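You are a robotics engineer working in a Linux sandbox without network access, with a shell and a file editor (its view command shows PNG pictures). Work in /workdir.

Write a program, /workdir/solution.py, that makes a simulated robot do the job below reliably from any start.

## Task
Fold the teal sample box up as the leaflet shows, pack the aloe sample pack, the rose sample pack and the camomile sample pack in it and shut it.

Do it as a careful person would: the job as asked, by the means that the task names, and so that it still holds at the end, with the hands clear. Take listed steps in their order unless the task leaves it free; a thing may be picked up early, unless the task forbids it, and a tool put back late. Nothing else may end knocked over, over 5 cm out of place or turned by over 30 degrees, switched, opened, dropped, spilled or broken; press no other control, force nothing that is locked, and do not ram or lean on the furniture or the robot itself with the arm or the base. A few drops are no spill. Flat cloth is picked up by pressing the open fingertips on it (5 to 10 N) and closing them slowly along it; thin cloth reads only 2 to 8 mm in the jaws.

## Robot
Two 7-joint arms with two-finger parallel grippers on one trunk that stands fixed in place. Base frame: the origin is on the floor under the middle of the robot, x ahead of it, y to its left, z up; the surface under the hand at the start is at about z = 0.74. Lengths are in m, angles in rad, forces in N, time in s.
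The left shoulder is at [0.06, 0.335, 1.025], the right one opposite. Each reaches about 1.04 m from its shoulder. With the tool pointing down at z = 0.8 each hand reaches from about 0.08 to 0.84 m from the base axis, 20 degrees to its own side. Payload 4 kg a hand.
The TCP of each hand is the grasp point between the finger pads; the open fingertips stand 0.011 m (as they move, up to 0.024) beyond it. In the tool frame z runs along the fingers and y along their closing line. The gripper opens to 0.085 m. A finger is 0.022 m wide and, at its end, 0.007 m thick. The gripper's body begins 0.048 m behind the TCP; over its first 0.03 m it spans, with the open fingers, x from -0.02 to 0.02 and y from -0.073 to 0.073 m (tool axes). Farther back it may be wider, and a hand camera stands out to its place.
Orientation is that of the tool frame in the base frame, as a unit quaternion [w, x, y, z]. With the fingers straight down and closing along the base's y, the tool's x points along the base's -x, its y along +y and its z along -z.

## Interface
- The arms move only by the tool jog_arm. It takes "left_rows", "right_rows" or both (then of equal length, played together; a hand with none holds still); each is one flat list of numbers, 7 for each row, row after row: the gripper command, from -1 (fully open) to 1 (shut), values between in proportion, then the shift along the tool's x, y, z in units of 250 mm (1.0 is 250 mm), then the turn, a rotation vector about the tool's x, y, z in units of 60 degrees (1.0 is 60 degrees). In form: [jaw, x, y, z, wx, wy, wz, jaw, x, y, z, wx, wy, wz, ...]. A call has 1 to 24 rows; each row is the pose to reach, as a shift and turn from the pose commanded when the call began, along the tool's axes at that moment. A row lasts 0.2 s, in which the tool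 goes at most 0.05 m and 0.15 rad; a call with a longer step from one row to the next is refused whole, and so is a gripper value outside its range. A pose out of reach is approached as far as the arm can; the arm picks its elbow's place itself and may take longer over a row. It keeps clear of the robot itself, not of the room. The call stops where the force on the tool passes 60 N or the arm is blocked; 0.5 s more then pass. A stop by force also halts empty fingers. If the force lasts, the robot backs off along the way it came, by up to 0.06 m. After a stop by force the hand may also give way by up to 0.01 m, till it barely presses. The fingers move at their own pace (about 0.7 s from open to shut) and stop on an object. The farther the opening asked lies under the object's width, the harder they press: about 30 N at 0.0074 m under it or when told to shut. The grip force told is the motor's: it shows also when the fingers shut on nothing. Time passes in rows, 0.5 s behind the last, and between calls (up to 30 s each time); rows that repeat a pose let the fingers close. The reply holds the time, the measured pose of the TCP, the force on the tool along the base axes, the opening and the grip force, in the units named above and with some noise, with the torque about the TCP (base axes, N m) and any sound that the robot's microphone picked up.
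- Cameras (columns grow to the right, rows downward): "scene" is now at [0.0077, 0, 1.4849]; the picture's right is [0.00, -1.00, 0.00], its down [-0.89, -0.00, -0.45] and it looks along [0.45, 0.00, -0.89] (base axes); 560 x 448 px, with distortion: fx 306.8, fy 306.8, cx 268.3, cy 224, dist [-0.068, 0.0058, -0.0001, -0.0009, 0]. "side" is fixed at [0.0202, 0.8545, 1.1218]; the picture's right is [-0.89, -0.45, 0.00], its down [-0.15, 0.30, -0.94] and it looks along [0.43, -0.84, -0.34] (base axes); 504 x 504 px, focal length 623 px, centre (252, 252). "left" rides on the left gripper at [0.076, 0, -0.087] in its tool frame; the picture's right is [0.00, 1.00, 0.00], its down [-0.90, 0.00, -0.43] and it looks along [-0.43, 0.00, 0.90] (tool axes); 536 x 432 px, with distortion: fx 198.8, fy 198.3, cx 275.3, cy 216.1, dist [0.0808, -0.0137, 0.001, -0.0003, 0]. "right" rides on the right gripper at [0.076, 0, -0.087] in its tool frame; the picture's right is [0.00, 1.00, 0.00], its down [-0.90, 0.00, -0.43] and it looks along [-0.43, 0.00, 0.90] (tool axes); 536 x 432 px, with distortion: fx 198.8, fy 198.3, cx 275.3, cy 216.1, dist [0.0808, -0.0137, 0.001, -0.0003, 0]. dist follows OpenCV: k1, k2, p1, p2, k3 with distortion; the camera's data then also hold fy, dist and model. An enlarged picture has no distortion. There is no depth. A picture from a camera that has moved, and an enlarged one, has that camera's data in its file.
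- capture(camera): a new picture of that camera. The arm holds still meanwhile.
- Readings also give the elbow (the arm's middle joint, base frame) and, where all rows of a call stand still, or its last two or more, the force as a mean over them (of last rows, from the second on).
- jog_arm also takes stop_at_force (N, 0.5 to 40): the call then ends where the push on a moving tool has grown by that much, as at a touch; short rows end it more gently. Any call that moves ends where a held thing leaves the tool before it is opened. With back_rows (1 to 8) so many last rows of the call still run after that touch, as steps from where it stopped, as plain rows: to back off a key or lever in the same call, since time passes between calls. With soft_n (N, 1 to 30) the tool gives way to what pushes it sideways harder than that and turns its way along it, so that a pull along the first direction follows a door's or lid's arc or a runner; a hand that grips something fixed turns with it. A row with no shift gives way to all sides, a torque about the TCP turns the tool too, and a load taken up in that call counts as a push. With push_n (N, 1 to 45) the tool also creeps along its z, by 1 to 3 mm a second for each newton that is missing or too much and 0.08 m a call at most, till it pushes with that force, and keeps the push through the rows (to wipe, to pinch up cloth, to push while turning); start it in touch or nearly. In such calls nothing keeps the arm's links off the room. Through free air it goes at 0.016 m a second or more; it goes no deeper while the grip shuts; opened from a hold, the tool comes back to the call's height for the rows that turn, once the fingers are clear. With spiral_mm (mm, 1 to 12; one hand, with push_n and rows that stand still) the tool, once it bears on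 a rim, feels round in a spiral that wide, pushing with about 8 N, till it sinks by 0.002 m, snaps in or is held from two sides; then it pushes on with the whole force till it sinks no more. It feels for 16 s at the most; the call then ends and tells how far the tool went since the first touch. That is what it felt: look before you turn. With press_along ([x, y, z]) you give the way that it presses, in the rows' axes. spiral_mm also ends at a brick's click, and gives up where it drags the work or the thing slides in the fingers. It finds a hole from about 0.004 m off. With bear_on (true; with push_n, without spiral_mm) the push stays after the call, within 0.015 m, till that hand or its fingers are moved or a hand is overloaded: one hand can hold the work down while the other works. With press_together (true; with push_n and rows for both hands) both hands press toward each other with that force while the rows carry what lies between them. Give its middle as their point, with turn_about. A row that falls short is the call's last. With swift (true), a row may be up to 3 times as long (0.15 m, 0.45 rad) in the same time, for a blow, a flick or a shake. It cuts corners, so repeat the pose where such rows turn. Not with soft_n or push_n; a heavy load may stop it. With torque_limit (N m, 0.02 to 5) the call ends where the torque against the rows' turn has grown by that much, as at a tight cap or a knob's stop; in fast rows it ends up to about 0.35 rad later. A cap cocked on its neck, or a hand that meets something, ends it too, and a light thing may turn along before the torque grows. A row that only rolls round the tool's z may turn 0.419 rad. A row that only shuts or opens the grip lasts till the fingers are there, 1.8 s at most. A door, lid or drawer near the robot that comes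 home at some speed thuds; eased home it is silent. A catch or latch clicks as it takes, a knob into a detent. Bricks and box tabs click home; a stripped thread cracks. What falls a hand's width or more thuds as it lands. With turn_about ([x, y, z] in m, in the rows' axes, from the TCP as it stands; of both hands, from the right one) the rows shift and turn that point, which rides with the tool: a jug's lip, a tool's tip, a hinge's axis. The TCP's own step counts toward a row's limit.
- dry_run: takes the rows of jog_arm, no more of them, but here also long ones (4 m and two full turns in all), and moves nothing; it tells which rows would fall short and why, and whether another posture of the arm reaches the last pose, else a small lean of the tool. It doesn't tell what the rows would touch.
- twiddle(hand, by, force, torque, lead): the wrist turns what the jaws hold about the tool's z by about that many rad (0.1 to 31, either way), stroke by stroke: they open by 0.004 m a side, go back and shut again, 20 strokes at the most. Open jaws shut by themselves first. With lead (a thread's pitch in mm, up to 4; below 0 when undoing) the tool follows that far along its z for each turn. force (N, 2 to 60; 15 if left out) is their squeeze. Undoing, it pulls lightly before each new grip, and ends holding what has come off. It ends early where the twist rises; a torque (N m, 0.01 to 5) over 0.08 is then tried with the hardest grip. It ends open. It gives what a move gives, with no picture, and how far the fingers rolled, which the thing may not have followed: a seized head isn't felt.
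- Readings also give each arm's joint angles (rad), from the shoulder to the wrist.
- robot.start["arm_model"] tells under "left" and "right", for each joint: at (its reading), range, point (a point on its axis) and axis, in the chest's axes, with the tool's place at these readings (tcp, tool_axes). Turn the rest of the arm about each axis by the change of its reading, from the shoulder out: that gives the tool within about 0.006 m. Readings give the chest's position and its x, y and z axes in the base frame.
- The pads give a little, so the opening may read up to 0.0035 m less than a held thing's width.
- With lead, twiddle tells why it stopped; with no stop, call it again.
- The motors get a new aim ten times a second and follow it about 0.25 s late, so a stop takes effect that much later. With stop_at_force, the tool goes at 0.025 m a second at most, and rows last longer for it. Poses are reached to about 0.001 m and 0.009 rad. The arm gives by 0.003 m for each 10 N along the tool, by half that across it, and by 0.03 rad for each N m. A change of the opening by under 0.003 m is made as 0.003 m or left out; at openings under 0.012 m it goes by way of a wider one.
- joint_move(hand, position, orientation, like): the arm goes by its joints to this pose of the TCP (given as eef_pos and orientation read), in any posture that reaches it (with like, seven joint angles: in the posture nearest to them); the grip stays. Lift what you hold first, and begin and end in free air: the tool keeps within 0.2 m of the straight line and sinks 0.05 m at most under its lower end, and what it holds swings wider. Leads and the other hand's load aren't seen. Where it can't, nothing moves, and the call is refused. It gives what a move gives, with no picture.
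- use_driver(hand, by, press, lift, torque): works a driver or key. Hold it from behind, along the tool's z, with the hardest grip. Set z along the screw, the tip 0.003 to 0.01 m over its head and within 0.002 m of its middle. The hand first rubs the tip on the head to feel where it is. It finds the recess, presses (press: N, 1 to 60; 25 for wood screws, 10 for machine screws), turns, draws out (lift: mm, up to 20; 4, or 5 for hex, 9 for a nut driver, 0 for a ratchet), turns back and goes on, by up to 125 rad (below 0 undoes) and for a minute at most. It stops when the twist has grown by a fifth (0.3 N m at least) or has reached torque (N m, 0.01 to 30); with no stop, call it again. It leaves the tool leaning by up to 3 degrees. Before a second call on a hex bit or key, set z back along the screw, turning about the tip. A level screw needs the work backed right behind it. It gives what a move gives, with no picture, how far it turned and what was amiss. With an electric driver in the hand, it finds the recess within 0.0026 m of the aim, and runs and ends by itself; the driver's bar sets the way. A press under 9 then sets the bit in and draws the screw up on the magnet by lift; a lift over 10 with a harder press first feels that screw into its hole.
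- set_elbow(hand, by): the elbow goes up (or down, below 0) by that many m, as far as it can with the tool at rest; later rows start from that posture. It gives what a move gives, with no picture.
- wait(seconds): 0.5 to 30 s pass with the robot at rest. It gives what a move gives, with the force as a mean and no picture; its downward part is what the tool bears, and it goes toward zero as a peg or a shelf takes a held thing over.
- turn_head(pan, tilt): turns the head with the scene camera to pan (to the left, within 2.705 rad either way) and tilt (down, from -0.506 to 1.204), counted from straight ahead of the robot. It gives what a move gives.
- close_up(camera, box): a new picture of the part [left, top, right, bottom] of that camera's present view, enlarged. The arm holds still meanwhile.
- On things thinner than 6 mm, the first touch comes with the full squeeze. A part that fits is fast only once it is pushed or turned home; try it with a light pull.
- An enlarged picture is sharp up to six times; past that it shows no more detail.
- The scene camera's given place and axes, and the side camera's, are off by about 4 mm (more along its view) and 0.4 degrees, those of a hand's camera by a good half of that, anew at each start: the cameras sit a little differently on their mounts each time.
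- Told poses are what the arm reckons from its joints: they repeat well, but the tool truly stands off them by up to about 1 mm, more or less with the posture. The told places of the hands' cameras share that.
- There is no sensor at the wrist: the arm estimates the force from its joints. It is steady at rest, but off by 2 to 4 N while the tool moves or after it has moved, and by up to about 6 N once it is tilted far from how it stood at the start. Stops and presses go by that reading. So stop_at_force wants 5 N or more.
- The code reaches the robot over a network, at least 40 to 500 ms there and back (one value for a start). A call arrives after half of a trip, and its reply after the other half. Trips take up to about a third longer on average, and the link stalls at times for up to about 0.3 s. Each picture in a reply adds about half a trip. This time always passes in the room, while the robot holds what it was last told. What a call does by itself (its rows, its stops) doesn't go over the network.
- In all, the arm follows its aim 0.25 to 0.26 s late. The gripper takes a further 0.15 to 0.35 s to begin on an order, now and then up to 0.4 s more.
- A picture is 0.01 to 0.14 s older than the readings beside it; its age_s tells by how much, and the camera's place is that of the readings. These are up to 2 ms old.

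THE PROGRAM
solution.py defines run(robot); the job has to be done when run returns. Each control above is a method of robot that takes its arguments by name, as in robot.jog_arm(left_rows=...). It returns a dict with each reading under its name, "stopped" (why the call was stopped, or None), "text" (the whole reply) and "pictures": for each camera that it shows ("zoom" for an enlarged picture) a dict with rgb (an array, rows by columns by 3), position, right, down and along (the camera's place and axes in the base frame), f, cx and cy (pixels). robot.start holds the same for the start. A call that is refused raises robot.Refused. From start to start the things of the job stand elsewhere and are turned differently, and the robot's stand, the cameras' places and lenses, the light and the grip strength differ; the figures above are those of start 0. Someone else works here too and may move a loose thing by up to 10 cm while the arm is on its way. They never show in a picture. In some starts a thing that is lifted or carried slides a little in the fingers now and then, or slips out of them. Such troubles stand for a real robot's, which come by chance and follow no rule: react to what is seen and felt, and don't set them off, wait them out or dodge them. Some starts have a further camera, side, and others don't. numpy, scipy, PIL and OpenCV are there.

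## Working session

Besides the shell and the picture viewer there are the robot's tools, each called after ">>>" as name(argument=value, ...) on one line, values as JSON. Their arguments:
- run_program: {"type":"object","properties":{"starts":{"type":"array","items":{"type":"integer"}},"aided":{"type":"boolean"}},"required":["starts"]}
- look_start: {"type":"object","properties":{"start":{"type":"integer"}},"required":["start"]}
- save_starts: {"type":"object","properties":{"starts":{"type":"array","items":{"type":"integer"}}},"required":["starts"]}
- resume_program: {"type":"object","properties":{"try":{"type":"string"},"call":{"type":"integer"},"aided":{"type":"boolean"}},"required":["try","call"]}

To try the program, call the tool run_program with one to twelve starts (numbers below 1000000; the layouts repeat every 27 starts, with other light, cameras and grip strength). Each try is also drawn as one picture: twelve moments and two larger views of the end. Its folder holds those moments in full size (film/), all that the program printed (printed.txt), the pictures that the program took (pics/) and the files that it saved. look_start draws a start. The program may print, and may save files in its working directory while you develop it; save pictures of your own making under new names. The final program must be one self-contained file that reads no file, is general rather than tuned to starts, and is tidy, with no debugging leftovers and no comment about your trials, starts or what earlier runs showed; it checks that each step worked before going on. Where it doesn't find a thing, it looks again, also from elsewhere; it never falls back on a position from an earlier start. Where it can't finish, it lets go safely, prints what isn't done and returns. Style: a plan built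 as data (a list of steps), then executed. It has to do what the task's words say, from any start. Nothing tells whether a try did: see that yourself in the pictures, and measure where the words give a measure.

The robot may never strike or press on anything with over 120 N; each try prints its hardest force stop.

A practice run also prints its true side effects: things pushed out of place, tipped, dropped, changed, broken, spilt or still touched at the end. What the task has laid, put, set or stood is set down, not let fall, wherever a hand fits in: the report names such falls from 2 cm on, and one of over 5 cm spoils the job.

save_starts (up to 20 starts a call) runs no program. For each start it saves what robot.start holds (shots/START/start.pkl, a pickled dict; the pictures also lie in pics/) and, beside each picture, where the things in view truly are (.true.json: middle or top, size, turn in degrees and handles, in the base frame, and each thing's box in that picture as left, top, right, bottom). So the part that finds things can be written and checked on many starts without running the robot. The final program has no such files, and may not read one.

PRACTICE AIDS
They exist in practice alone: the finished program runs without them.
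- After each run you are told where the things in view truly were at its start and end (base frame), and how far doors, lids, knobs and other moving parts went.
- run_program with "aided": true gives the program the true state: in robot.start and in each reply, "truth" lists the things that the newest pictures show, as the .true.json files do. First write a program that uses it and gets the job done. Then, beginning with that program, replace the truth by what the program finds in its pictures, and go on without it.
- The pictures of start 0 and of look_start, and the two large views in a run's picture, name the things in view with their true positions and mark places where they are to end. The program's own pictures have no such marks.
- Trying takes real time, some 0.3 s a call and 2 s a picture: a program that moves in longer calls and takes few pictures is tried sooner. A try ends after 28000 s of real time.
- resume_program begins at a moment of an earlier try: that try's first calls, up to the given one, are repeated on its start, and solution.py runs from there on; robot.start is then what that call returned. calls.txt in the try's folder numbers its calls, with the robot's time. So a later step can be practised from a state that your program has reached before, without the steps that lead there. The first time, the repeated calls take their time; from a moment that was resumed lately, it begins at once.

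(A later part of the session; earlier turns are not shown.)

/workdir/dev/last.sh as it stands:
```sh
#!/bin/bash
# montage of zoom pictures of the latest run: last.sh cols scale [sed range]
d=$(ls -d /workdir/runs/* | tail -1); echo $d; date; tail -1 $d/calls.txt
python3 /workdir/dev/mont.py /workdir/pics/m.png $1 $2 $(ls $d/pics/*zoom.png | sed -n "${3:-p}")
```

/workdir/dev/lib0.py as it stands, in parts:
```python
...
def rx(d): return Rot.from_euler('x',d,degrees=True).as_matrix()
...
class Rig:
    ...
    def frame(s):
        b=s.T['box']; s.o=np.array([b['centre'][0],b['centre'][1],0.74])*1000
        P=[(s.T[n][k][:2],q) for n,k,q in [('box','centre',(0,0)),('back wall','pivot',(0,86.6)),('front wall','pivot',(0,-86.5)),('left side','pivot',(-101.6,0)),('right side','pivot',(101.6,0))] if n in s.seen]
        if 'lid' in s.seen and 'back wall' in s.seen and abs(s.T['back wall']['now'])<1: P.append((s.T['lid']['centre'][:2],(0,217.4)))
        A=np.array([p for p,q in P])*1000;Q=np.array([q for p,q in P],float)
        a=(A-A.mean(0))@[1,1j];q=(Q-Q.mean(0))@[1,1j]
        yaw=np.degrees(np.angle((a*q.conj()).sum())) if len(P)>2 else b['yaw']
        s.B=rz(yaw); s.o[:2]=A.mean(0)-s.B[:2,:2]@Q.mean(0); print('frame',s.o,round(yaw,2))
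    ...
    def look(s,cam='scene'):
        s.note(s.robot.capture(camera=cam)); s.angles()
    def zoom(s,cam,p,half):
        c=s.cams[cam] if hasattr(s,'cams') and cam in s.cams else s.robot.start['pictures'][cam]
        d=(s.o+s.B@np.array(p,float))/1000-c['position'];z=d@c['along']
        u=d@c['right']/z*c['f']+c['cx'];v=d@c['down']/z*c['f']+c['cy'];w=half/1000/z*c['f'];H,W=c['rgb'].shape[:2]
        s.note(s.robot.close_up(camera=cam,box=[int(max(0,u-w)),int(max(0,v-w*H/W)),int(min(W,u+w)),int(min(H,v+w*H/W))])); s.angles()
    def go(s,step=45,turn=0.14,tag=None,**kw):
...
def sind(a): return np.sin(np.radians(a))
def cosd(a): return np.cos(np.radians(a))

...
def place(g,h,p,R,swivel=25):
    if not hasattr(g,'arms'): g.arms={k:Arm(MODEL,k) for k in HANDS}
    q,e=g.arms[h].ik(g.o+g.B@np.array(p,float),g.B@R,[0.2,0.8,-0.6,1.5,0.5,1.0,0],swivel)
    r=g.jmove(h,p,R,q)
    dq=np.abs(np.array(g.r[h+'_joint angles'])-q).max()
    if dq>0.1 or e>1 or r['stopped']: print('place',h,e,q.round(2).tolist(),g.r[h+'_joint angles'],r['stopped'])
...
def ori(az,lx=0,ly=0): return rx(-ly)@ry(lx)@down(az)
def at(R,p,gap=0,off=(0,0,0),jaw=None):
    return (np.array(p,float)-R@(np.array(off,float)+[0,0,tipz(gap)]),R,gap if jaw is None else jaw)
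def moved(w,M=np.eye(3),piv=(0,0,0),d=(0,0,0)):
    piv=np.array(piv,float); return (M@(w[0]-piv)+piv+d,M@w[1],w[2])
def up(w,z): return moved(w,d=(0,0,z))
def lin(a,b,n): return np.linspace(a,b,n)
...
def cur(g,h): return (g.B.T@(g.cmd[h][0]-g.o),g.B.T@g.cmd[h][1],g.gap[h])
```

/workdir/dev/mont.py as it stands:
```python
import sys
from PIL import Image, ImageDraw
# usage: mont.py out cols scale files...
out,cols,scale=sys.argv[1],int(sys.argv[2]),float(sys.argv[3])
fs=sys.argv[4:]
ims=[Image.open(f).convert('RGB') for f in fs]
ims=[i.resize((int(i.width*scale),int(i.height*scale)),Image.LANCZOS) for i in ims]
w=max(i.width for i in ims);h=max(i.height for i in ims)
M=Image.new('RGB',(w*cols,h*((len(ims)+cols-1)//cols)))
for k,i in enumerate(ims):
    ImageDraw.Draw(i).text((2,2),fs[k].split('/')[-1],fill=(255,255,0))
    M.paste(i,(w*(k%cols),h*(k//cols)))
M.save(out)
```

>>> resume_program(try="013_start26", call=50, aided=true)

```text
start 26: the program ran to its end; ended at 146 s after 19 calls; force stops 0; side effects: sample box left side is still touched; picture: runs/014_start26/film.png
truly, at the start (base frame, m): teal sample box middle [0.484, 0.105, 0.741], turned 2.0 degrees; aloe sample pack middle [0.409, -0.161, 0.752], turned -88.0 degrees; teal sample box inside top [0.484, 0.107, 0.743], turned 2.0 degrees; rose sample pack middle [0.492, -0.164, 0.752], turned -82.0 degrees; camomile sample pack middle [0.632, -0.136, 0.752], turned -95.0 degrees; teal sample box inner wall middle [0.488, -0.061, 0.741], turned to -0.0 degrees (shut 90.0, open 0.0); teal sample box wall top middle [0.488, -0.034, 0.741], turned to -0.0 degrees (shut 90.0, open 0.0); teal sample box back wall middle [0.481, 0.216, 0.741], turned to -0.0 degrees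 (shut 90.0, open 0.0); teal sample box right back ear middle [0.606, 0.219, 0.741], turned to 0.0 degrees (shut 90.0, open 0.0); teal sample box front wall middle [0.487, -0.006, 0.741], turned to -0.0 degrees (shut 90.0, open 0.0); teal sample box right side middle [0.61, 0.109, 0.741], turned to 0.0 degrees (shut 90.0, open 0.0); teal sample box lid middle [0.478, 0.322, 0.741], turned to 0.0 degrees (shut 90.0, open 0.0); teal sample box right front ear middle [0.613, -0.004, 0.741], turned to -0.0 degrees (shut 90.0, open 0.0); teal sample box left back ear middle [0.355, 0.212, 0.741], turned to 0.0 degrees (shut 90.0, open 0.0); teal sample box right lid wing middle [0.593, 0.329, 0.741], turned to 0.0 degrees (shut 90.0, open 0.0); teal sample box left side middle [0.358, 0.102, 0.741], turned to 0.0 degrees (shut 90.0, open 0.0)
truly, at the end (base frame, m): teal sample box middle [0.454, 0.149, 0.742], turned 0.0 degrees; aloe sample pack middle [0.409, -0.161, 0.752], turned -88.0 degrees; teal sample box inside top [0.454, 0.151, 0.743], turned 0.0 degrees; rose sample pack middle [0.492, -0.164, 0.752], turned -82.0 degrees; camomile sample pack middle [0.632, -0.136, 0.752], turned -95.0 degrees; teal sample box left side middle [0.352, 0.149, 0.766], turned to 90.1 degrees (shut 90.0, open 0.0); teal sample box left front ear middle [0.382, 0.064, 0.766], turned to 87.0 degrees (shut 90.0, open 0.0); teal sample box left back ear middle [0.351, 0.259, 0.766], turned to -1.0 degrees (shut 90.0, open 0.0); teal sample box inner wall middle [0.455, 0.0, 0.787], turned to -24.8 degrees (shut 90.0, open 0.0); teal sample box front wall middle [0.455, 0.046, 0.759], turned to 46.4 degrees (shut 90.0, open 0.0); teal sample box wall top middle [0.455, 0.026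, 0.779], turned to -7.7 degrees (shut 90.0, open 0.0); teal sample box back wall middle [0.453, 0.261, 0.742], turned to -0.0 degrees (shut 90.0, open 0.0); teal sample box right front ear middle [0.536, 0.06, 0.773], turned to 76.4 degrees (shut 90.0, open 0.0); teal sample box right side middle [0.562, 0.15, 0.765], turned to 73.2 degrees (shut 90.0, open 0.0); teal sample box left lid wing middle [0.336, 0.369, 0.742], turned to 1.4 degrees (shut 90.0, open 0.0); teal sample box right back ear middle [0.562, 0.261, 0.765], turned to -0.7 degrees (shut 90.0, open 0.0)
truly, parts that move: teal sample box inner wall turns from 90 (shut) to 0 (open) degrees: -0 at the start, -60.1 to 12.4 on the way, -24.8 at the end; teal sample box wall top turns from 90 (shut) to 0 (open) degrees: -0 at the start, -14.3 to 18 on the way, -7.7 at the end; teal sample box back wall turns from 90 (shut) to 0 (open) degrees: -0 at the start, -0.5 to 2.6 on the way, -0 at the end; teal sample box right back ear turns from 90 (shut) to 0 (open) degrees: 0 at the start, -7.1 to 0.2 on the way, -0.7 at the end; teal sample box front wall turns from 90 (shut) to 0 (open) degrees: -0 at the start, -0 to 91.6 on the way, 46.4 at the end; teal sample box right side turns from 90 (shut) to 0 (open) degrees: 0 at the start, 0 to 138 on the way, 73.2 at the end; teal sample box lid turns from 90 (shut) to 0 (open) degrees: 0 at the start, 0 to 0 on the way, -0 at the end; teal sample box right front ear turns from 90 (shut) to 0 (open) degrees: -0 at the start, -7.1 to 142.6 on the way, 76.4 at the end
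frame [429.6 104.4 740. ] 0.23
grip t 124.8 | l [-101.7   -8.8   36.7] F[ 1.  -2.4  0.4] g2.8 | r [  82.8 -122.5  115.4] F[-2.   0.   0.2] g0.0 
moved t 127.2 | l [-77.1  38.4  55.1] F[ 2.3 -4.3 -0.9] g2.8 | r [  82.8 -122.6  115.4] F[-1.9  0.  -0.1] g0.0 
    {'left side': 87, 'left front ear': 76, 'right front ear': 76, 'right side': 74} [-0.5 -0.5 14. ] 0.0 4
under t 131.3 | l [-101.9   -6.5   54.8] F[ 1.8 -2.4 -0.6] g2.8 | r [ -20.  -207.8   28.6] F[-0.  -0.2  1.4] g0.0 
    {'left side': 87, 'left front ear': 76, 'right front ear': 76, 'back wall': 2, 'right side': 74} [-0.5  0.5 14. ] 0.0 4
curl t 134.8 | l [-100.9   -8.3   36.9] F[ 1.4 -1.1  2.3] g3.2 | r [ -20.1 -154.5   82.2] F[-0.2 -2.1  0.1] g0.0 
    {'left side': 90, 'inner wall': 6, 'wall top': 8, 'left front ear': 87, 'front wall': 52, 'right front ear': 76, 'right side': 74} [0.5 1.5 2. ] 1.0 0
slid t 137.7 | l [-103.6   -0.9   37. ] F[-3.8 15.7  8.7] g3.6 | r [ -12.4 -153.5   40.6] F[  5.  -29.2  16.8] g0.0 
    {'left side': 91, 'inner wall': 12, 'wall top': 18, 'front wall': 20, 'left front ear': 85, 'right front ear': 76, 'right side': 74} [-4.4 15.5  2. ] 5.0 0
up t 141.5 | l [-103.    -1.3   36.4] F[-3.1 16.   7.1] g3.6 | r [ -15.4 -117.5   51.9] F[  3.2 -22.7  11.8] g0.0 
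    {'left side': 91, 'inner wall': -60, 'wall top': -14, 'front wall': 92, 'left front ear': 117, 'right front ear': 94, 'right side': 73} [-3.4 14.5  1. ] 4.0 0
off t 145.6 | l [-101.8   -9.6   36.3] F[ 1.5 -1.7  4. ] g2.8 | r [ -20.  -214.4  161.7] F[ 1.2 -0.4  1.1] g0.0 
    {'left side': 90, 'left front ear': 87, 'inner wall': -25, 'front wall': 46, 'wall top': -8, 'right front ear': 76, 'right side': 73} [-0.5 -0.5  2. ] 0.0 0
```

```bash
cd /workdir && dev/last.sh 3 0.8
```

```text
/workdir/runs/014_start26
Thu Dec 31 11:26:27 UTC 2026
69 145.9 s close_up
```

View /workdir/pics/m.png

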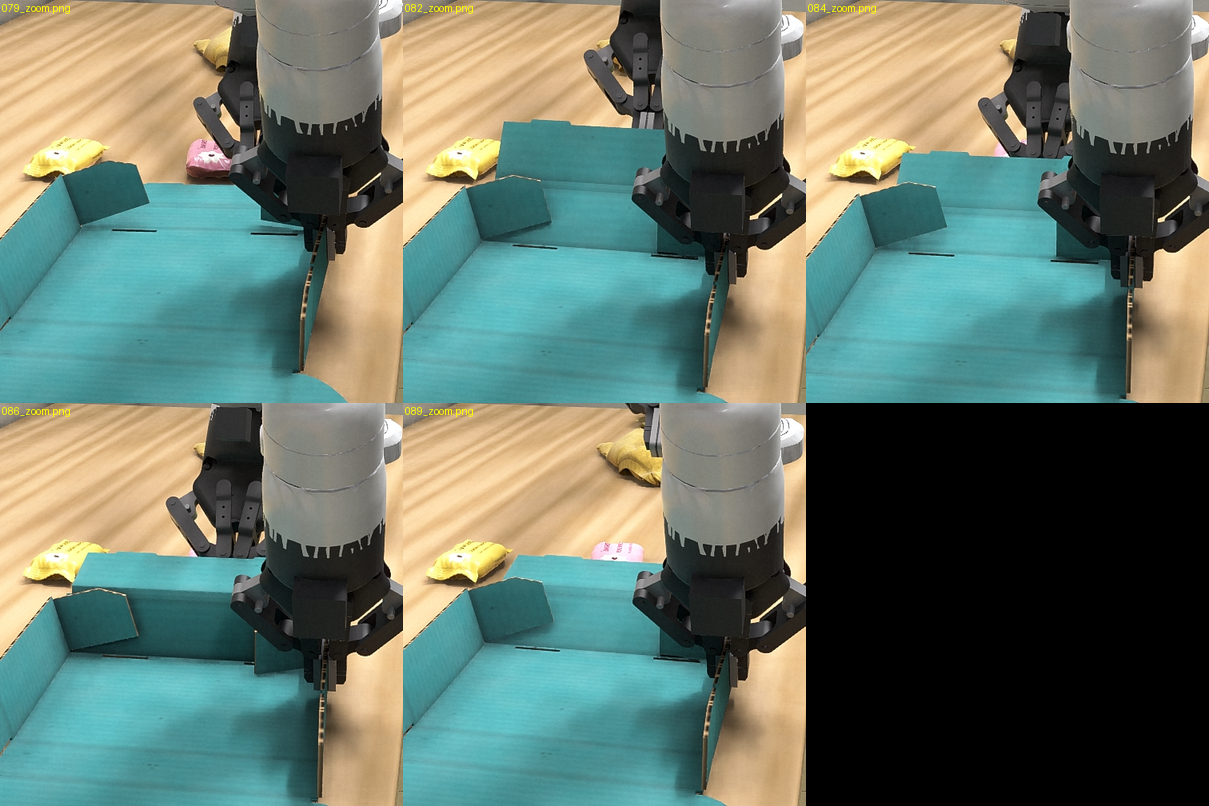

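```bash
cd /workdir && cat runs/014_start26/calls.txt | sed -n 50,70p && cat > dev/e1.py <<'EOF'
def chain(h1,h2,h3,r,off=1.5):
    a=np.cumsum([h1,h2,h3]); L=np.array([48.9,6.8,r])
    return -86.4-(L*cosd(a)).sum()-off*sind(a[2]), 1.5+(L*sind(a)).sum()-off*cosd(a[2])
def s_front(g):
    RL=ori(-90,0,30); RR=ori(90,0,-40); X=0
    G=at(RL,(-101.6,10,16),3,jaw=0)
    place(g,'left',up(G,100)[0],RL)
    g.go(left=[(up(G,60)[0],RL,45),(G[0],RL,45)],step=20); g.go(left=[G,G,G],tag='grip')
    D=np.array([25,45,0.])
    def L(a,d): return moved(G,rx(-a),(0,339,0),D*d)
    g.go(left=[L(5,0),L(5,1)],step=10,tag='moved'); g.o=g.o+g.B@D; g.look()
    def F(y,z,s): return at(RR,(X,y,z),0,(11,0,-s))
    g.go(right=[F(-205,110,0),F(-205,36,0)]); g.go(right=[F(-180,36,0)],step=6,tag='under')
    g.go(left=[L(a,0) for a in lin(5,-0.3,6)],right=[F(*chain(a,5,4,47),15) for a in lin(26,45,8)],tag='curl'); g.zoom('side',(0,-100,40),160)
    def T(h1,h2,h3,az,lean,r=32):
        R=ori(az,0,-lean); a=h1+h2+h3; n=np.array([0,sind(a),cosd(a)])
        c=max([(x,y,z) for x in (-11,11) for y,z in ((-7,0),(7,0),(-13.5,-6),(13.5,-6))],key=lambda c:n@R@c)
        return at(R,np.array([X,*chain(h1,h2,h3,r)])-n*(n@R@c),0)
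    g.go(right=[T(a,6,5,az,l) for a,az,l in zip(lin(50,92,12),lin(90,0,12),lin(40,30,12))],tag='up'); g.zoom('side',(0,-100,40),160)
    g.go(right=[T(92,a,b,0,l,28) for a,b,l in zip(lin(10,55,10),lin(6,15,10),lin(30,0,10))],tag='over'); g.zoom('side',(0,-100,40),160)
    p,R,_=cur(g,'right'); z=p[2]-23.8; y=p[1]; print(y,z)
    def S(y0,y1,z): return at(R,(X,(y0+y1)/2,z),y1-y0)
    g.go(right=[S(y0,y,z) for y0 in lin(y-10,-100,10)],tag='open'); g.zoom('side',(0,-100,40),160)
    g.go(right=[S(y0,y1,zz) for y0,y1,zz in zip(lin(-100,-90,6),lin(y,y-3,6),lin(z,38,6))],tag='down'); g.zoom('side',(0,-100,40),160)
    g.go(right=[S(y0,y1,zz) for y0,y1,zz in zip(lin(-90,-87,6),lin(y-3,-66,6),lin(38,18,6))],tag='down2'); g.zoom('side',(0,-100,40),160)
    g.go(right=[S(-87.5,y1,18) for y1 in lin(-66,-78,4)]+[(*S(-87.5,-78,18)[:2],0)]*3,tag='pinch'); g.zoom('side',(0,-100,40),160)
def run(robot):
    g=Rig(robot); g.frame()
    s_front(g)
EOF
cat dev/lib0.py dev/s1.py dev/e1.py > solution.py
```

```text
50 112.9 s capture
51 114.3 s wait
52 114.7 s capture
53 115.2 s capture
54 120.8 s joint_move
55 122.7 s jog_arm
56 124.8 s jog_arm
57 127.2 s jog_arm
58 127.5 s capture
59 129.9 s jog_arm
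60 131.3 s jog_arm
61 131.7 s close_up
62 134.8 s jog_arm
63 135.2 s close_up
64 137.7 s jog_arm
65 138.1 s close_up
66 141.5 s jog_arm
67 141.8 s close_up
68 145.6 s jog_arm
69 145.9 s close_up
```

>>> resume_program(try="013_start26", call=50, aided=true)

```text
start 26: the program ran to its end; ended at 157 s after 25 calls; force stops 0; side effects: sample box front is still touched; sample box roll is still touched; sample box inner is still touched; sample box left side is still touched; picture: runs/015_start26/film.png
truly, at the start (base frame, m): teal sample box middle [0.484, 0.105, 0.741], turned 2.0 degrees; aloe sample pack middle [0.409, -0.161, 0.752], turned -88.0 degrees; teal sample box inside top [0.484, 0.107, 0.743], turned 2.0 degrees; rose sample pack middle [0.492, -0.164, 0.752], turned -82.0 degrees; camomile sample pack middle [0.632, -0.136, 0.752], turned -95.0 degrees; teal sample box inner wall middle [0.488, -0.061, 0.741], turned to -0.0 degrees (shut 90.0, open 0.0); teal sample box wall top middle [0.488, -0.034, 0.741], turned to -0.0 degrees (shut 90.0, open 0.0); teal sample box back wall middle [0.481, 0.216, 0.741], turned to -0.0 degrees (shut 90.0, open 0.0); teal sample box right back ear middle [0.606, 0.219, 0.741], turned to 0.0 degrees (shut 90.0, open 0.0); teal sample box front wall middle [0.487, -0.006, 0.741], turned to -0.0 degrees (shut 90.0, open 0.0); teal sample box right side middle [0.61, 0.109, 0.741], turned to 0.0 degrees (shut 90.0, open 0.0); teal sample box lid middle [0.478, 0.322, 0.741], turned to 0.0 degrees (shut 90.0, open 0.0); teal sample box right front ear middle [0.613, -0.004, 0.741], turned to -0.0 degrees (shut 90.0, open 0.0); teal sample box left back ear middle [0.355, 0.212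, 0.741], turned to 0.0 degrees (shut 90.0, open 0.0); teal sample box right lid wing middle [0.593, 0.329, 0.741], turned to 0.0 degrees (shut 90.0, open 0.0); teal sample box left side middle [0.358, 0.102, 0.741], turned to 0.0 degrees (shut 90.0, open 0.0)
truly, at the end (base frame, m): teal sample box middle [0.455, 0.151, 0.741], turned 1.0 degrees; aloe sample pack middle [0.409, -0.161, 0.752], turned -88.0 degrees; teal sample box inside top [0.455, 0.153, 0.743], turned 1.0 degrees; rose sample pack middle [0.492, -0.164, 0.752], turned -82.0 degrees; camomile sample pack middle [0.632, -0.136, 0.752], turned -95.0 degrees; teal sample box left side middle [0.354, 0.149, 0.766], turned to 90.7 degrees (shut 90.0, open 0.0); teal sample box wall top middle [0.457, 0.069, 0.79], turned to 94.2 degrees (shut 90.0, open 0.0); teal sample box inner wall middle [0.456, 0.096, 0.787], turned to 2.9 degrees (shut 90.0, open 0.0); teal sample box front wall middle [0.457, 0.065, 0.766], turned to 90.9 degrees (shut 90.0, open 0.0); teal sample box right front ear middle [0.529, 0.077, 0.765], turned to 104.8 degrees (shut 90.0, open 0.0); teal sample box left front ear middle [0.384, 0.071, 0.766], turned to 98.9 degrees (shut 90.0, open 0.0); teal sample box left back ear middle [0.351, 0.26, 0.766], turned to -1.0 degrees (shut 90.0, open 0.0); teal sample box right side middle [0.556, 0.153, 0.766], turned to 91.6 degrees (shut 90.0, open 0.0); teal sample box back wall middle [0.453, 0.262, 0.741], turned to 0.0 degrees (shut 90.0, open 0.0); teal sample box left lid wing middle [0.335, 0.369, 0.742], turned to 1.4 degrees (shut 90.0, open 0.0); teal sample box right back ear middle [0.554, 0.263, 0.766], turned to -0.7 degrees (shut 90.0, open 0.0)
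truly, parts that move: teal sample box inner wall turns from 90 (shut) to 0 (open) degrees: -0 at the start, -0 to 12.9 on the way, 2.9 at the end; teal sample box wall top turns from 90 (shut) to 0 (open) degrees: -0 at the start, -0 to 94.2 on the way, 94.2 at the end; teal sample box back wall turns from 90 (shut) to 0 (open) degrees: -0 at the start, -0 to 2.4 on the way, 0 at the end; teal sample box right back ear turns from 90 (shut) to 0 (open) degrees: 0 at the start, -0.7 to 0 on the way, -0.7 at the end; teal sample box front wall turns from 90 (shut) to 0 (open) degrees: -0 at the start, -0 to 90.9 on the way, 90.9 at the end; teal sample box right side turns from 90 (shut) to 0 (open) degrees: 0 at the start, 0 to 91.6 on the way, 91.6 at the end; teal sample box lid turns from 90 (shut) to 0 (open) degrees: 0 at the start, 0 to 2.5 on the way, 0 at the end; teal sample box right front ear turns from 90 (shut) to 0 (open) degrees: -0 at the start, -0 to 107.7 on the way, 104.8 at the end
frame [429.6 104.4 740. ] 0.23
grip t 125.0 | l [-101.2   21.6   36.4] F[ 2.1 -2.7  0.9] g2.8 | r [  82.8 -122.7  115.4] F[-1.4  0.1 -0.1] g0.0 
moved t 127.7 | l [-76.9  71.2  64.5] F[ 1.6 -3.5 -0.6] g2.8 | r [  82.9 -122.8  115.4] F[-0.6  0.1 -0.2] g0.0 
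    {'left side': 85, 'right front ear': 76, 'left front ear': 76, 'back wall': 2, 'right side': 74, 'lid': 2} [ 0.5  1.5 23. ] 0.0 7
under t 132.3 | l [-100.9   26.5   64.6] F[ 2.4 -1.9  0.2] g3.2 | r [   0.5 -204.4   46.8] F[ 0.4 -0.9  0.4] g0.0 
curl t 134.8 | l [-100.6   21.7   36.8] F[ 2.4 -2.5  3.8] g3.2 | r [   0.2 -168.7   78.1] F[-0.4 -2.2 -1.2] g0.0 
    {'left side': 91, 'inner wall': 7, 'wall top': 8, 'front wall': 41, 'left front ear': 88, 'right front ear': 76, 'right side': 74} [1.5 1.5 4. ] 1.0 1
up t 141.6 | l [-100.9   21.9   36.4] F[ 1.4 -1.1  5.7] g3.2 | r [  0.6 -96.3 111.1] F[ 0.1 -2.6  1.5] g0.0 
    {'left side': 90, 'inner wall': 5, 'wall top': 6, 'front wall': 90, 'left front ear': 90, 'right front ear': 90, 'right side': 73} [0.5 1.5 2. ] 1.0 0
over t 145.0 | l [-101.2   23.1   36.4] F[1.  1.3 4.2] g3.2 | r [  1.6 -54.6  92.1] F[-0.  -3.5  4.3] g0.0 
    {'left side': 90, 'inner wall': 13, 'wall top': 51, 'front wall': 91, 'left front ear': 92, 'right front ear': 106, 'right side': 76} [0.5 3.5 2. ] 2.0 0
-53.49283830420464 66.2100658793009
open t 148.3 | l [-100.8   22.    36.3] F[ 1.7 -1.8  2.8] g3.2 | r [  1.2 -75.9  89.5] F[-1.6 -0.6  5.1] g47.6 
    {'left side': 90, 'inner wall': 9, 'wall top': 50, 'front wall': 90, 'left front ear': 90, 'right front ear': 103, 'right side': 77} [0.5 1.5 2. ] 1.0 0
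down t 150.8 | l [-100.9   21.9   36.2] F[ 1.9 -3.1  0. ] g3.2 | r [  1.7 -69.3  72.8] F[-2.7 -1.5 17.8] g34.8 
    {'left side': 90, 'wall top': 82, 'inner wall': 11, 'front wall': 90, 'right front ear': 108, 'left front ear': 90, 'right side': 89} [0.5 1.5 1. ] 1.0 0
down2 t 153.3 | l [-101.    21.8   36.1] F[ 4.  -1.2 -1.8] g3.2 | r [  1.5 -72.5  73.4] F[-11.3  -7.5  49.5] g22.4 
    {'left side': 90, 'wall top': 87, 'inner wall': 9, 'front wall': 91, 'right front ear': 107, 'left front ear': 99, 'right side': 90} [0.5 1.5 2. ] 1.0 0
pinch t 156.5 | l [-100.4   21.8   36.1] F[ 4.7 -1.5  1.9] g3.2 | r [  1.7 -79.1  74. ] F[-12.1 -10.1  52.5] g8.0 
    {'left side': 91, 'wall top': 94, 'inner wall': 3, 'front wall': 91, 'right front ear': 105, 'left front ear': 99, 'right side': 92} [0.5 1.5 1. ] 1.0 0
```

```bash
cd /workdir && dev/last.sh 4 0.65
```

```text
/workdir/runs/015_start26
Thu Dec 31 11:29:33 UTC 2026
75 156.8 s close_up
```

View /workdir/pics/m.png

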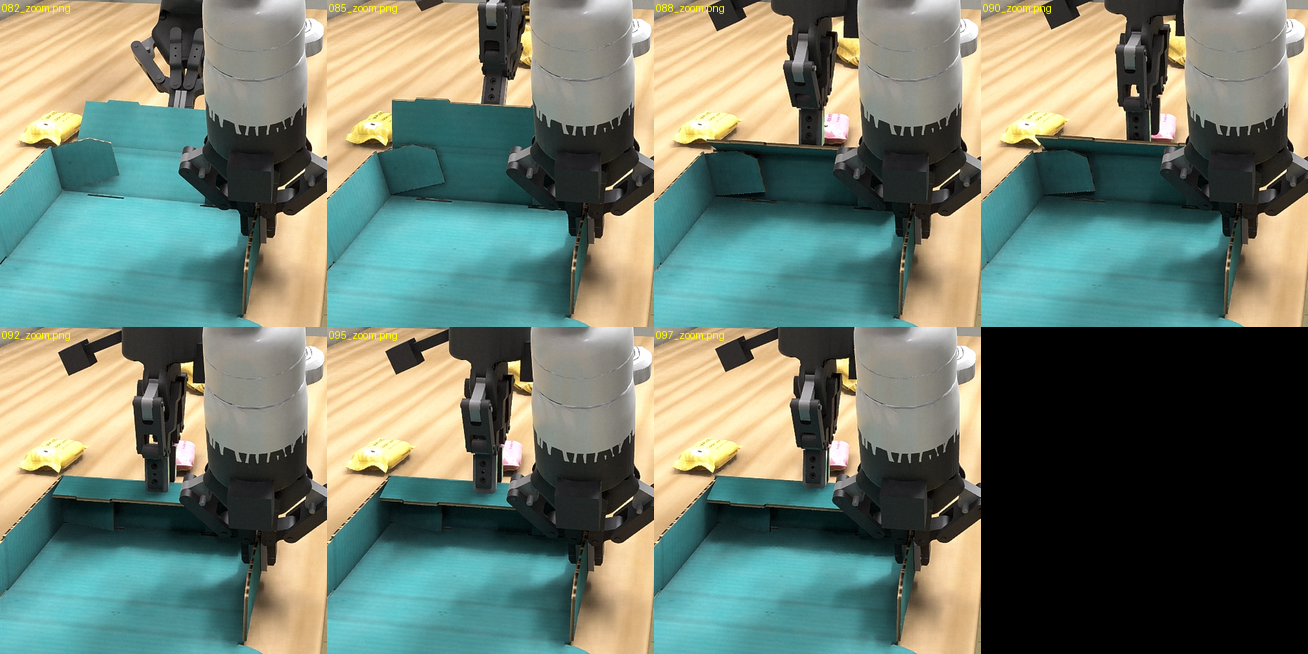

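```bash
cd /workdir && sed -n 62,76p runs/015_start26/calls.txt && cp dev/e1.py dev/e_front.py && cat > dev/e1.py <<'EOF'
def run(robot):
    g=Rig(robot); g.frame(); X=0; R=ori(0)
    def S(y0,y1,z): return at(R,(X,(y0+y1)/2,z),y1-y0)
    g.go(right=[S(-102,-48,68)],tag='a'); 
    for y0,y1,z in [(-100,-48,52),(-99,-50,42),(-98,-52,32),(-96,-56,22)]:
        g.go(right=[S(y0,y1,z)],step=4,tag='down'); g.zoom('side',(0,-100,40),160)
    g.go(right=[S(y0,y1,zz) for y0,y1,zz in zip(lin(-96,-88,6),lin(-56,-66,6),lin(22,16,6))],tag='down2'); g.zoom('side',(0,-100,40),160)
    g.go(right=[S(-88,y1,16) for y1 in lin(-66,-78,4)]+[(*S(-88,-78,16)[:2],0)]*3,tag='pinch'); g.zoom('side',(0,-100,40),160)
EOF
cat dev/lib0.py dev/s1.py dev/e1.py > solution.py
```

```text
62 135.1 s close_up
63 140.1 s jog_arm
64 141.6 s jog_arm
65 141.9 s close_up
66 145.0 s jog_arm
67 145.3 s close_up
68 148.3 s jog_arm
69 148.6 s close_up
70 150.8 s jog_arm
71 151.1 s close_up
72 153.3 s jog_arm
73 153.6 s close_up
74 156.5 s jog_arm
75 156.8 s close_up
```

>>> resume_program(try="015_start26", call=69, aided=true)

```text
start 26: the program ran to its end; ended at 186 s after 16 calls; force stops 0; side effects: sample box front is still touched; sample box left side is still touched; sample box roll is still touched; sample box inner is still touched; picture: runs/016_start26/film.png
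truly, at the start (base frame, m): teal sample box middle [0.484, 0.105, 0.741], turned 2.0 degrees; aloe sample pack middle [0.409, -0.161, 0.752], turned -88.0 degrees; teal sample box inside top [0.484, 0.107, 0.743], turned 2.0 degrees; rose sample pack middle [0.492, -0.164, 0.752], turned -82.0 degrees; camomile sample pack middle [0.632, -0.136, 0.752], turned -95.0 degrees; teal sample box inner wall middle [0.488, -0.061, 0.741], turned to -0.0 degrees (shut 90.0, open 0.0); teal sample box wall top middle [0.488, -0.034, 0.741], turned to -0.0 degrees (shut 90.0, open 0.0); teal sample box back wall middle [0.481, 0.216, 0.741], turned to -0.0 degrees (shut 90.0, open 0.0); teal sample box right back ear middle [0.606, 0.219, 0.741], turned to 0.0 degrees (shut 90.0, open 0.0); teal sample box front wall middle [0.487, -0.006, 0.741], turned to -0.0 degrees (shut 90.0, open 0.0); teal sample box right side middle [0.61, 0.109, 0.741], turned to 0.0 degrees (shut 90.0, open 0.0); teal sample box lid middle [0.478, 0.322, 0.741], turned to 0.0 degrees (shut 90.0, open 0.0); teal sample box right front ear middle [0.613, -0.004, 0.741], turned to -0.0 degrees (shut 90.0, open 0.0); teal sample box left back ear middle [0.355, 0.212, 0.741], turned to 0.0 degrees (shut 90.0, open 0.0); teal sample box right lid wing middle [0.593, 0.329, 0.741], turned to 0.0 degrees (shut 90.0, open 0.0); teal sample box left side middle [0.358, 0.102, 0.741], turned to 0.0 degrees (shut 90.0, open 0.0)
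truly, at the end (base frame, m): teal sample box middle [0.455, 0.151, 0.742], turned 1.0 degrees; aloe sample pack middle [0.409, -0.161, 0.752], turned -88.0 degrees; teal sample box inside top [0.455, 0.153, 0.743], turned 1.0 degrees; rose sample pack middle [0.492, -0.164, 0.752], turned -82.0 degrees; camomile sample pack middle [0.632, -0.136, 0.752], turned -95.0 degrees; teal sample box wall top middle [0.456, 0.065, 0.79], turned to 95.1 degrees (shut 90.0, open 0.0); teal sample box front wall middle [0.456, 0.063, 0.766], turned to 86.1 degrees (shut 90.0, open 0.0); teal sample box inner wall middle [0.456, 0.092, 0.787], turned to 6.0 degrees (shut 90.0, open 0.0); teal sample box left side middle [0.353, 0.149, 0.766], turned to 89.9 degrees (shut 90.0, open 0.0); teal sample box right front ear middle [0.529, 0.069, 0.766], turned to 89.4 degrees (shut 90.0, open 0.0); teal sample box left front ear middle [0.384, 0.066, 0.766], turned to 89.4 degrees (shut 90.0, open 0.0); teal sample box left back ear middle [0.351, 0.26, 0.766], turned to -1.0 degrees (shut 90.0, open 0.0); teal sample box right side middle [0.557, 0.153, 0.766], turned to 89.6 degrees (shut 90.0, open 0.0); teal sample box back wall middle [0.453, 0.262, 0.742], turned to -0.0 degrees (shut 90.0, open 0.0); teal sample box left lid wing middle [0.335, 0.369, 0.742], turned to 1.4 degrees (shut 90.0, open 0.0); teal sample box right back ear middle [0.555, 0.263, 0.766], turned to -0.7 degrees (shut 90.0, open 0.0)
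truly, parts that move: teal sample box inner wall turns from 90 (shut) to 0 (open) degrees: -0 at the start, -0 to 12.9 on the way, 6 at the end; teal sample box wall top turns from 90 (shut) to 0 (open) degrees: -0 at the start, -0 to 95.1 on the way, 95.1 at the end; teal sample box back wall turns from 90 (shut) to 0 (open) degrees: -0 at the start, -0 to 2.4 on the way, -0 at the end; teal sample box right back ear turns from 90 (shut) to 0 (open) degrees: 0 at the start, -0.7 to 0 on the way, -0.7 at the end; teal sample box front wall turns from 90 (shut) to 0 (open) degrees: -0 at the start, -0 to 90.7 on the way, 86.1 at the end; teal sample box right side turns from 90 (shut) to 0 (open) degrees: 0 at the start, 0 to 89.9 on the way, 89.6 at the end; teal sample box lid turns from 90 (shut) to 0 (open) degrees: 0 at the start, 0 to 2.5 on the way, -0 at the end; teal sample box right front ear turns from 90 (shut) to 0 (open) degrees: -0 at the start, -0 to 106.2 on the way, 89.4 at the end
frame [455.4 150.9 740. ] 1.12
a t 152.6 | l [-101.7   22.3   36.1] F[ 2.  -1.4  0.9] g3.2 | r [ -0.4 -76.5  86.8] F[-0.2 -3.7  3.2] g55.2 
down t 154.2 | l [-101.7   22.    36. ] F[ 1.5 -2.2  0.3] g3.2 | r [  0.  -71.5  74.8] F[-1.2  1.4  6.6] g54.8 
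    {'inner wall': 11, 'left side': 90, 'wall top': 63, 'front wall': 90, 'left front ear': 90, 'right front ear': 106, 'right side': 81} [-0.4  0.1  2. ] 1.0 0
down t 157.0 | l [-101.7   21.9   35.9] F[ 3.2 -2.   2.8] g3.2 | r [ -0.4 -72.6  65. ] F[-1.8 -0.4  6.3] g51.6 
    {'inner wall': 11, 'wall top': 79, 'left side': 90, 'front wall': 83, 'right front ear': 100, 'left front ear': 89, 'right side': 85} [-0.4  0.1  2. ] 1.0 0
down t 158.9 | l [-101.7   21.9   35.9] F[ 1.6 -2.9  2.1] g3.2 | r [ -0.1 -72.6  56.7] F[ 0.8 -0.2  8.7] g48.8 
    {'inner wall': 10, 'wall top': 87, 'left side': 90, 'front wall': 84, 'right front ear': 100, 'left front ear': 89, 'right side': 88} [-0.4  0.1  2. ] 1.0 0
down t 160.8 | l [-101.7   21.9   35.9] F[ 1.5 -3.3  1.9] g3.2 | r [  0.4 -73.7  48.7] F[-0.1 -0.5  9.3] g44.0 
    {'wall top': 90, 'inner wall': 7, 'left side': 90, 'front wall': 88, 'right front ear': 97, 'left front ear': 90, 'right side': 90} [-0.4  0.1  2. ] 1.0 0
down2 t 178.2 | l [-101.8   22.2   35.8] F[ 2.  -1.   0.7] g3.2 | r [  0.2 -77.9  44.2] F[ 0.1 -3.4 12.4] g34.8 
    {'wall top': 91, 'front wall': 90, 'inner wall': 6, 'left side': 90, 'right front ear': 94, 'left front ear': 90, 'right side': 89} [-0.4  0.1  2. ] 1.0 0
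pinch t 185.7 | l [-101.8   22.1   35.8] F[ 1.8 -1.5  0.7] g3.2 | r [  0.2 -81.1  43.7] F[-1.8  0.3 10.4] g35.2 
    {'wall top': 95, 'front wall': 86, 'inner wall': 6, 'left side': 90, 'right front ear': 89, 'left front ear': 89, 'right side': 90} [-0.4  0.1  2. ] 1.0 0
```

```bash
cd /workdir && dev/last.sh 3 0.7 '5,$p'
```

```text
/workdir/runs/016_start26
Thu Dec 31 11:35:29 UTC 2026
85 186.0 s close_up
```

View /workdir/pics/m.png

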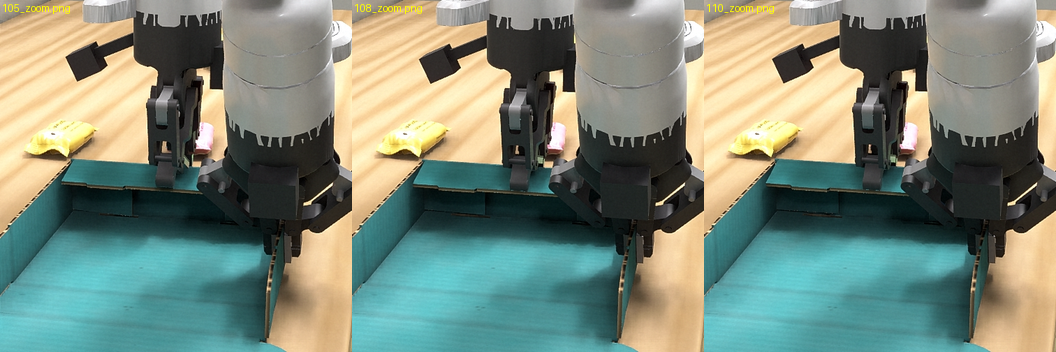

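```bash
cd /workdir
cat >> dev/s1.py <<'EOF'
def chain(h1,h2,h3,r,off=1.5):
    a=np.cumsum([h1,h2,h3]); L=np.array([48.9,6.8,r])
    return -86.4-(L*cosd(a)).sum()-off*sind(a[2]), 1.5+(L*sind(a)).sum()-off*cosd(a[2])
def tip(R,p,n):
    n=np.array(n,float); c=max([(x,y,z) for x in (-11,11) for y,z in ((-7,0),(7,0),(-13.5,-6),(13.5,-6))],key=lambda c:n@R@c)
    return at(R,np.array(p,float)-n*(n@R@c),0)
def T5(h1,h2,h3,az,lean,r=32):
    a=h1+h2+h3; return tip(ori(az,0,-lean),[0,*chain(h1,h2,h3,r)],[0,sind(a),cosd(a)])
def s_tuck(g):
    def S(y,z,lam,gap,jaw=None): return at(ori(0,0,-lam),(0,y,z),gap,(0,gap/2,0),jaw)
    g.go(right=[up(cur(g,'right'),30),moved(cur(g,'right'),d=(0,-30,75))],step=15,tag='off'); g.zoom('side',(0,-100,40),160)
    g.go(right=[S(-175,110,55,85),S(-169,62,55,85)]); g.go(right=[S(-114,23,55,85),S(-88.5,24,55,85)],step=8,tag='back'); g.zoom('side',(0,-100,40),160)
    def C(s):
        y,z=chain(90,min(90,s-8),max(8,s-90),28); return S(-88.5,24,np.degrees(np.arctan2(z-24,y+88.5)),np.hypot(z-24,y+88.5))
    for a,b in ((55,100),(100,130),(130,165)):
        g.go(right=[C(s) for s in lin(a,b,7)],tag=f'c{b}'); g.zoom('side',(0,-100,40),160)
    g.go(right=[S(-88,23,0,10,0)]*3,tag='pinch'); g.zoom('side',(0,-100,40),160)
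    g.go(right=[(*S(-88,23,0,10)[:2],40)]*3,tag='let'); g.zoom('side',(0,-100,40),160)
EOF
cat > dev/e1.py <<'EOF'
def run(robot):
    g=Rig(robot); g.frame()
    g.go(right=[T5(91,a,b,0,0,28) for a,b in ((60,15),(70,15),(80,15),(90,15),(90,22),(90,28))],tag='pre'); g.zoom('side',(0,-100,40),160)
    s_tuck(g)
EOF
cat dev/lib0.py dev/s1.py dev/e1.py > solution.py
```

```text
(no output)
```

>>> resume_program(try="015_start26", call=67, aided=true)

```text
start 26: the program ran to its end; ended at 173 s after 20 calls; force stops 0; side effects: sample box front is still touched; sample box inner is still touched; sample box left side is still touched; picture: runs/017_start26/film.png
truly, at the start (base frame, m): teal sample box middle [0.484, 0.105, 0.741], turned 2.0 degrees; aloe sample pack middle [0.409, -0.161, 0.752], turned -88.0 degrees; teal sample box inside top [0.484, 0.107, 0.743], turned 2.0 degrees; rose sample pack middle [0.492, -0.164, 0.752], turned -82.0 degrees; camomile sample pack middle [0.632, -0.136, 0.752], turned -95.0 degrees; teal sample box inner wall middle [0.488, -0.061, 0.741], turned to -0.0 degrees (shut 90.0, open 0.0); teal sample box wall top middle [0.488, -0.034, 0.741], turned to -0.0 degrees (shut 90.0, open 0.0); teal sample box back wall middle [0.481, 0.216, 0.741], turned to -0.0 degrees (shut 90.0, open 0.0); teal sample box right back ear middle [0.606, 0.219, 0.741], turned to 0.0 degrees (shut 90.0, open 0.0); teal sample box front wall middle [0.487, -0.006, 0.741], turned to -0.0 degrees (shut 90.0, open 0.0); teal sample box right side middle [0.61, 0.109, 0.741], turned to 0.0 degrees (shut 90.0, open 0.0); teal sample box lid middle [0.478, 0.322, 0.741], turned to 0.0 degrees (shut 90.0, open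 0.0); teal sample box right front ear middle [0.613, -0.004, 0.741], turned to -0.0 degrees (shut 90.0, open 0.0); teal sample box left back ear middle [0.355, 0.212, 0.741], turned to 0.0 degrees (shut 90.0, open 0.0); teal sample box right lid wing middle [0.593, 0.329, 0.741], turned to 0.0 degrees (shut 90.0, open 0.0); teal sample box left side middle [0.358, 0.102, 0.741], turned to 0.0 degrees (shut 90.0, open 0.0)
truly, at the end (base frame, m): teal sample box middle [0.454, 0.15, 0.742], turned 1.0 degrees; aloe sample pack middle [0.409, -0.161, 0.752], turned -88.0 degrees; teal sample box inside top [0.454, 0.152, 0.743], turned 1.0 degrees; rose sample pack middle [0.492, -0.164, 0.752], turned -82.0 degrees; camomile sample pack middle [0.632, -0.136, 0.752], turned -95.0 degrees; teal sample box wall top middle [0.455, 0.055, 0.791], turned to 65.8 degrees (shut 90.0, open 0.0); teal sample box inner wall middle [0.455, 0.079, 0.805], turned to 7.3 degrees (shut 90.0, open 0.0); teal sample box left side middle [0.353, 0.149, 0.766], turned to 90.0 degrees (shut 90.0, open 0.0); teal sample box front wall middle [0.455, 0.058, 0.766], turned to 77.1 degrees (shut 90.0, open 0.0); teal sample box left front ear middle [0.383, 0.066, 0.766], turned to 88.9 degrees (shut 90.0, open 0.0); teal sample box right front ear middle [0.535, 0.07, 0.773], turned to 94.3 degrees (shut 90.0, open 0.0); teal sample box left back ear middle [0.351, 0.26, 0.766], turned to -1.0 degrees (shut 90.0, open 0.0); teal sample box right side middle [0.563, 0.151, 0.765], turned to 74.2 degrees (shut 90.0, open 0.0); teal sample box back wall middle [0.453, 0.261, 0.742], turned to -0.0 degrees (shut 90.0, open 0.0); teal sample box left lid wing middle [0.336, 0.369, 0.742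], turned to 1.4 degrees (shut 90.0, open 0.0); teal sample box right back ear middle [0.562, 0.262, 0.765], turned to -0.7 degrees (shut 90.0, open 0.0)
truly, parts that move: teal sample box inner wall turns from 90 (shut) to 0 (open) degrees: -0 at the start, -0 to 12.9 on the way, 7.3 at the end; teal sample box wall top turns from 90 (shut) to 0 (open) degrees: -0 at the start, -0 to 88.9 on the way, 65.8 at the end; teal sample box back wall turns from 90 (shut) to 0 (open) degrees: -0 at the start, -0 to 2.4 on the way, -0 at the end; teal sample box right back ear turns from 90 (shut) to 0 (open) degrees: 0 at the start, -0.7 to 0 on the way, -0.7 at the end; teal sample box front wall turns from 90 (shut) to 0 (open) degrees: -0 at the start, -0 to 90.7 on the way, 77.1 at the end; teal sample box right side turns from 90 (shut) to 0 (open) degrees: 0 at the start, 0 to 91.6 on the way, 74.2 at the end; teal sample box lid turns from 90 (shut) to 0 (open) degrees: 0 at the start, 0 to 2.5 on the way, -0 at the end; teal sample box right front ear turns from 90 (shut) to 0 (open) degrees: -0 at the start, -0 to 105.8 on the way, 94.3 at the end
frame [455.  152.6 740. ] 1.38
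pre t 149.8 | l [-101.2   21.7   36.3] F[1.1 1.1 1.5] g3.2 | r [  0.6 -50.3  70. ] F[ 0.2 -1.5 10.9] g0.0 
    {'left side': 90, 'inner wall': 12, 'wall top': 89, 'front wall': 91, 'right front ear': 106, 'left front ear': 93, 'right side': 92} [0.  0.4 1. ] 2.0 0
off t 152.3 | l [-101.1   20.4   36.1] F[ 1.5 -1.6  5. ] g2.8 | r [ -0.7 -81.1 138.4] F[-0.7 -0.6  0.8] g0.0 
    {'left side': 90, 'wall top': 46, 'left front ear': 87, 'front wall': 51, 'right front ear': 78, 'right side': 78} [-0.1 -2.6  2. ] 0.0 0
back t 159.0 | l [-101.3   22.1   36. ] F[-0.4  0.8  3.1] g3.2 | r [  0.  -74.2  63.6] F[ 0.9 -4.6  1.9] g85.2 
    {'wall top': 46, 'left side': 90, 'front wall': 79, 'left front ear': 89, 'right front ear': 86, 'right side': 75} [0.  0.4 2. ] 2.0 0
c100 t 161.8 | l [-102.    23.8   36. ] F[-1.4  5.   4. ] g3.2 | r [  0.9 -86.4  48.5] F[ 2.2 -9.2  0.7] g51.2 
    {'wall top': 66, 'inner wall': 6, 'left side': 92, 'front wall': 58, 'left front ear': 89, 'right front ear': 78, 'right side': 74} [-0.9  3.4  4. ] 2.0 1
c130 t 164.5 | l [-102.1   21.5   36. ] F[-0.5  0.   4. ] g3.2 | r [ -0.5 -80.6  47.6] F[ 0.8 -2.2  0.9] g50.8 
    {'wall top': 65, 'inner wall': 6, 'left side': 91, 'front wall': 71, 'left front ear': 89, 'right front ear': 85, 'right side': 73} [-1.  -0.6  4. ] 1.0 1
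c165 t 167.7 | l [-102.5   20.6   36. ] F[-0.7 -2.5  1.5] g3.2 | r [ -0.5 -78.9  47.5] F[ 1.1 -0.2  2.1] g47.6 
    {'wall top': 65, 'inner wall': 6, 'left side': 90, 'front wall': 81, 'left front ear': 89, 'right front ear': 99, 'right side': 74} [-1.  -1.6  2. ] 1.0 0
pinch t 169.7 | l [-102.1   20.7   35.9] F[-1.4 -2.9  0.2] g3.2 | r [  0.  -82.6  46.7] F[ 1.  -0.8  4. ] g47.6 
    {'wall top': 67, 'inner wall': 7, 'left side': 90, 'front wall': 77, 'left front ear': 89, 'right front ear': 95, 'right side': 74} [-1.1 -2.6  2. ] 1.0 0
let t 172.0 | l [-101.4   20.8   35.6] F[ 0.5 -2.9  2. ] g2.8 | r [  0.3 -82.7  47.1] F[ 0.4 -0.7  2.1] g47.2 
    {'wall top': 66, 'inner wall': 7, 'left side': 90, 'front wall': 77, 'left front ear': 89, 'right front ear': 94, 'right side': 74} [-1.1 -2.6  2. ] 1.0 0
```

```bash
cd /workdir && dev/last.sh 4 0.65
```

```text
/workdir/runs/017_start26
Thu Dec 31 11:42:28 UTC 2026
87 172.3 s close_up
```

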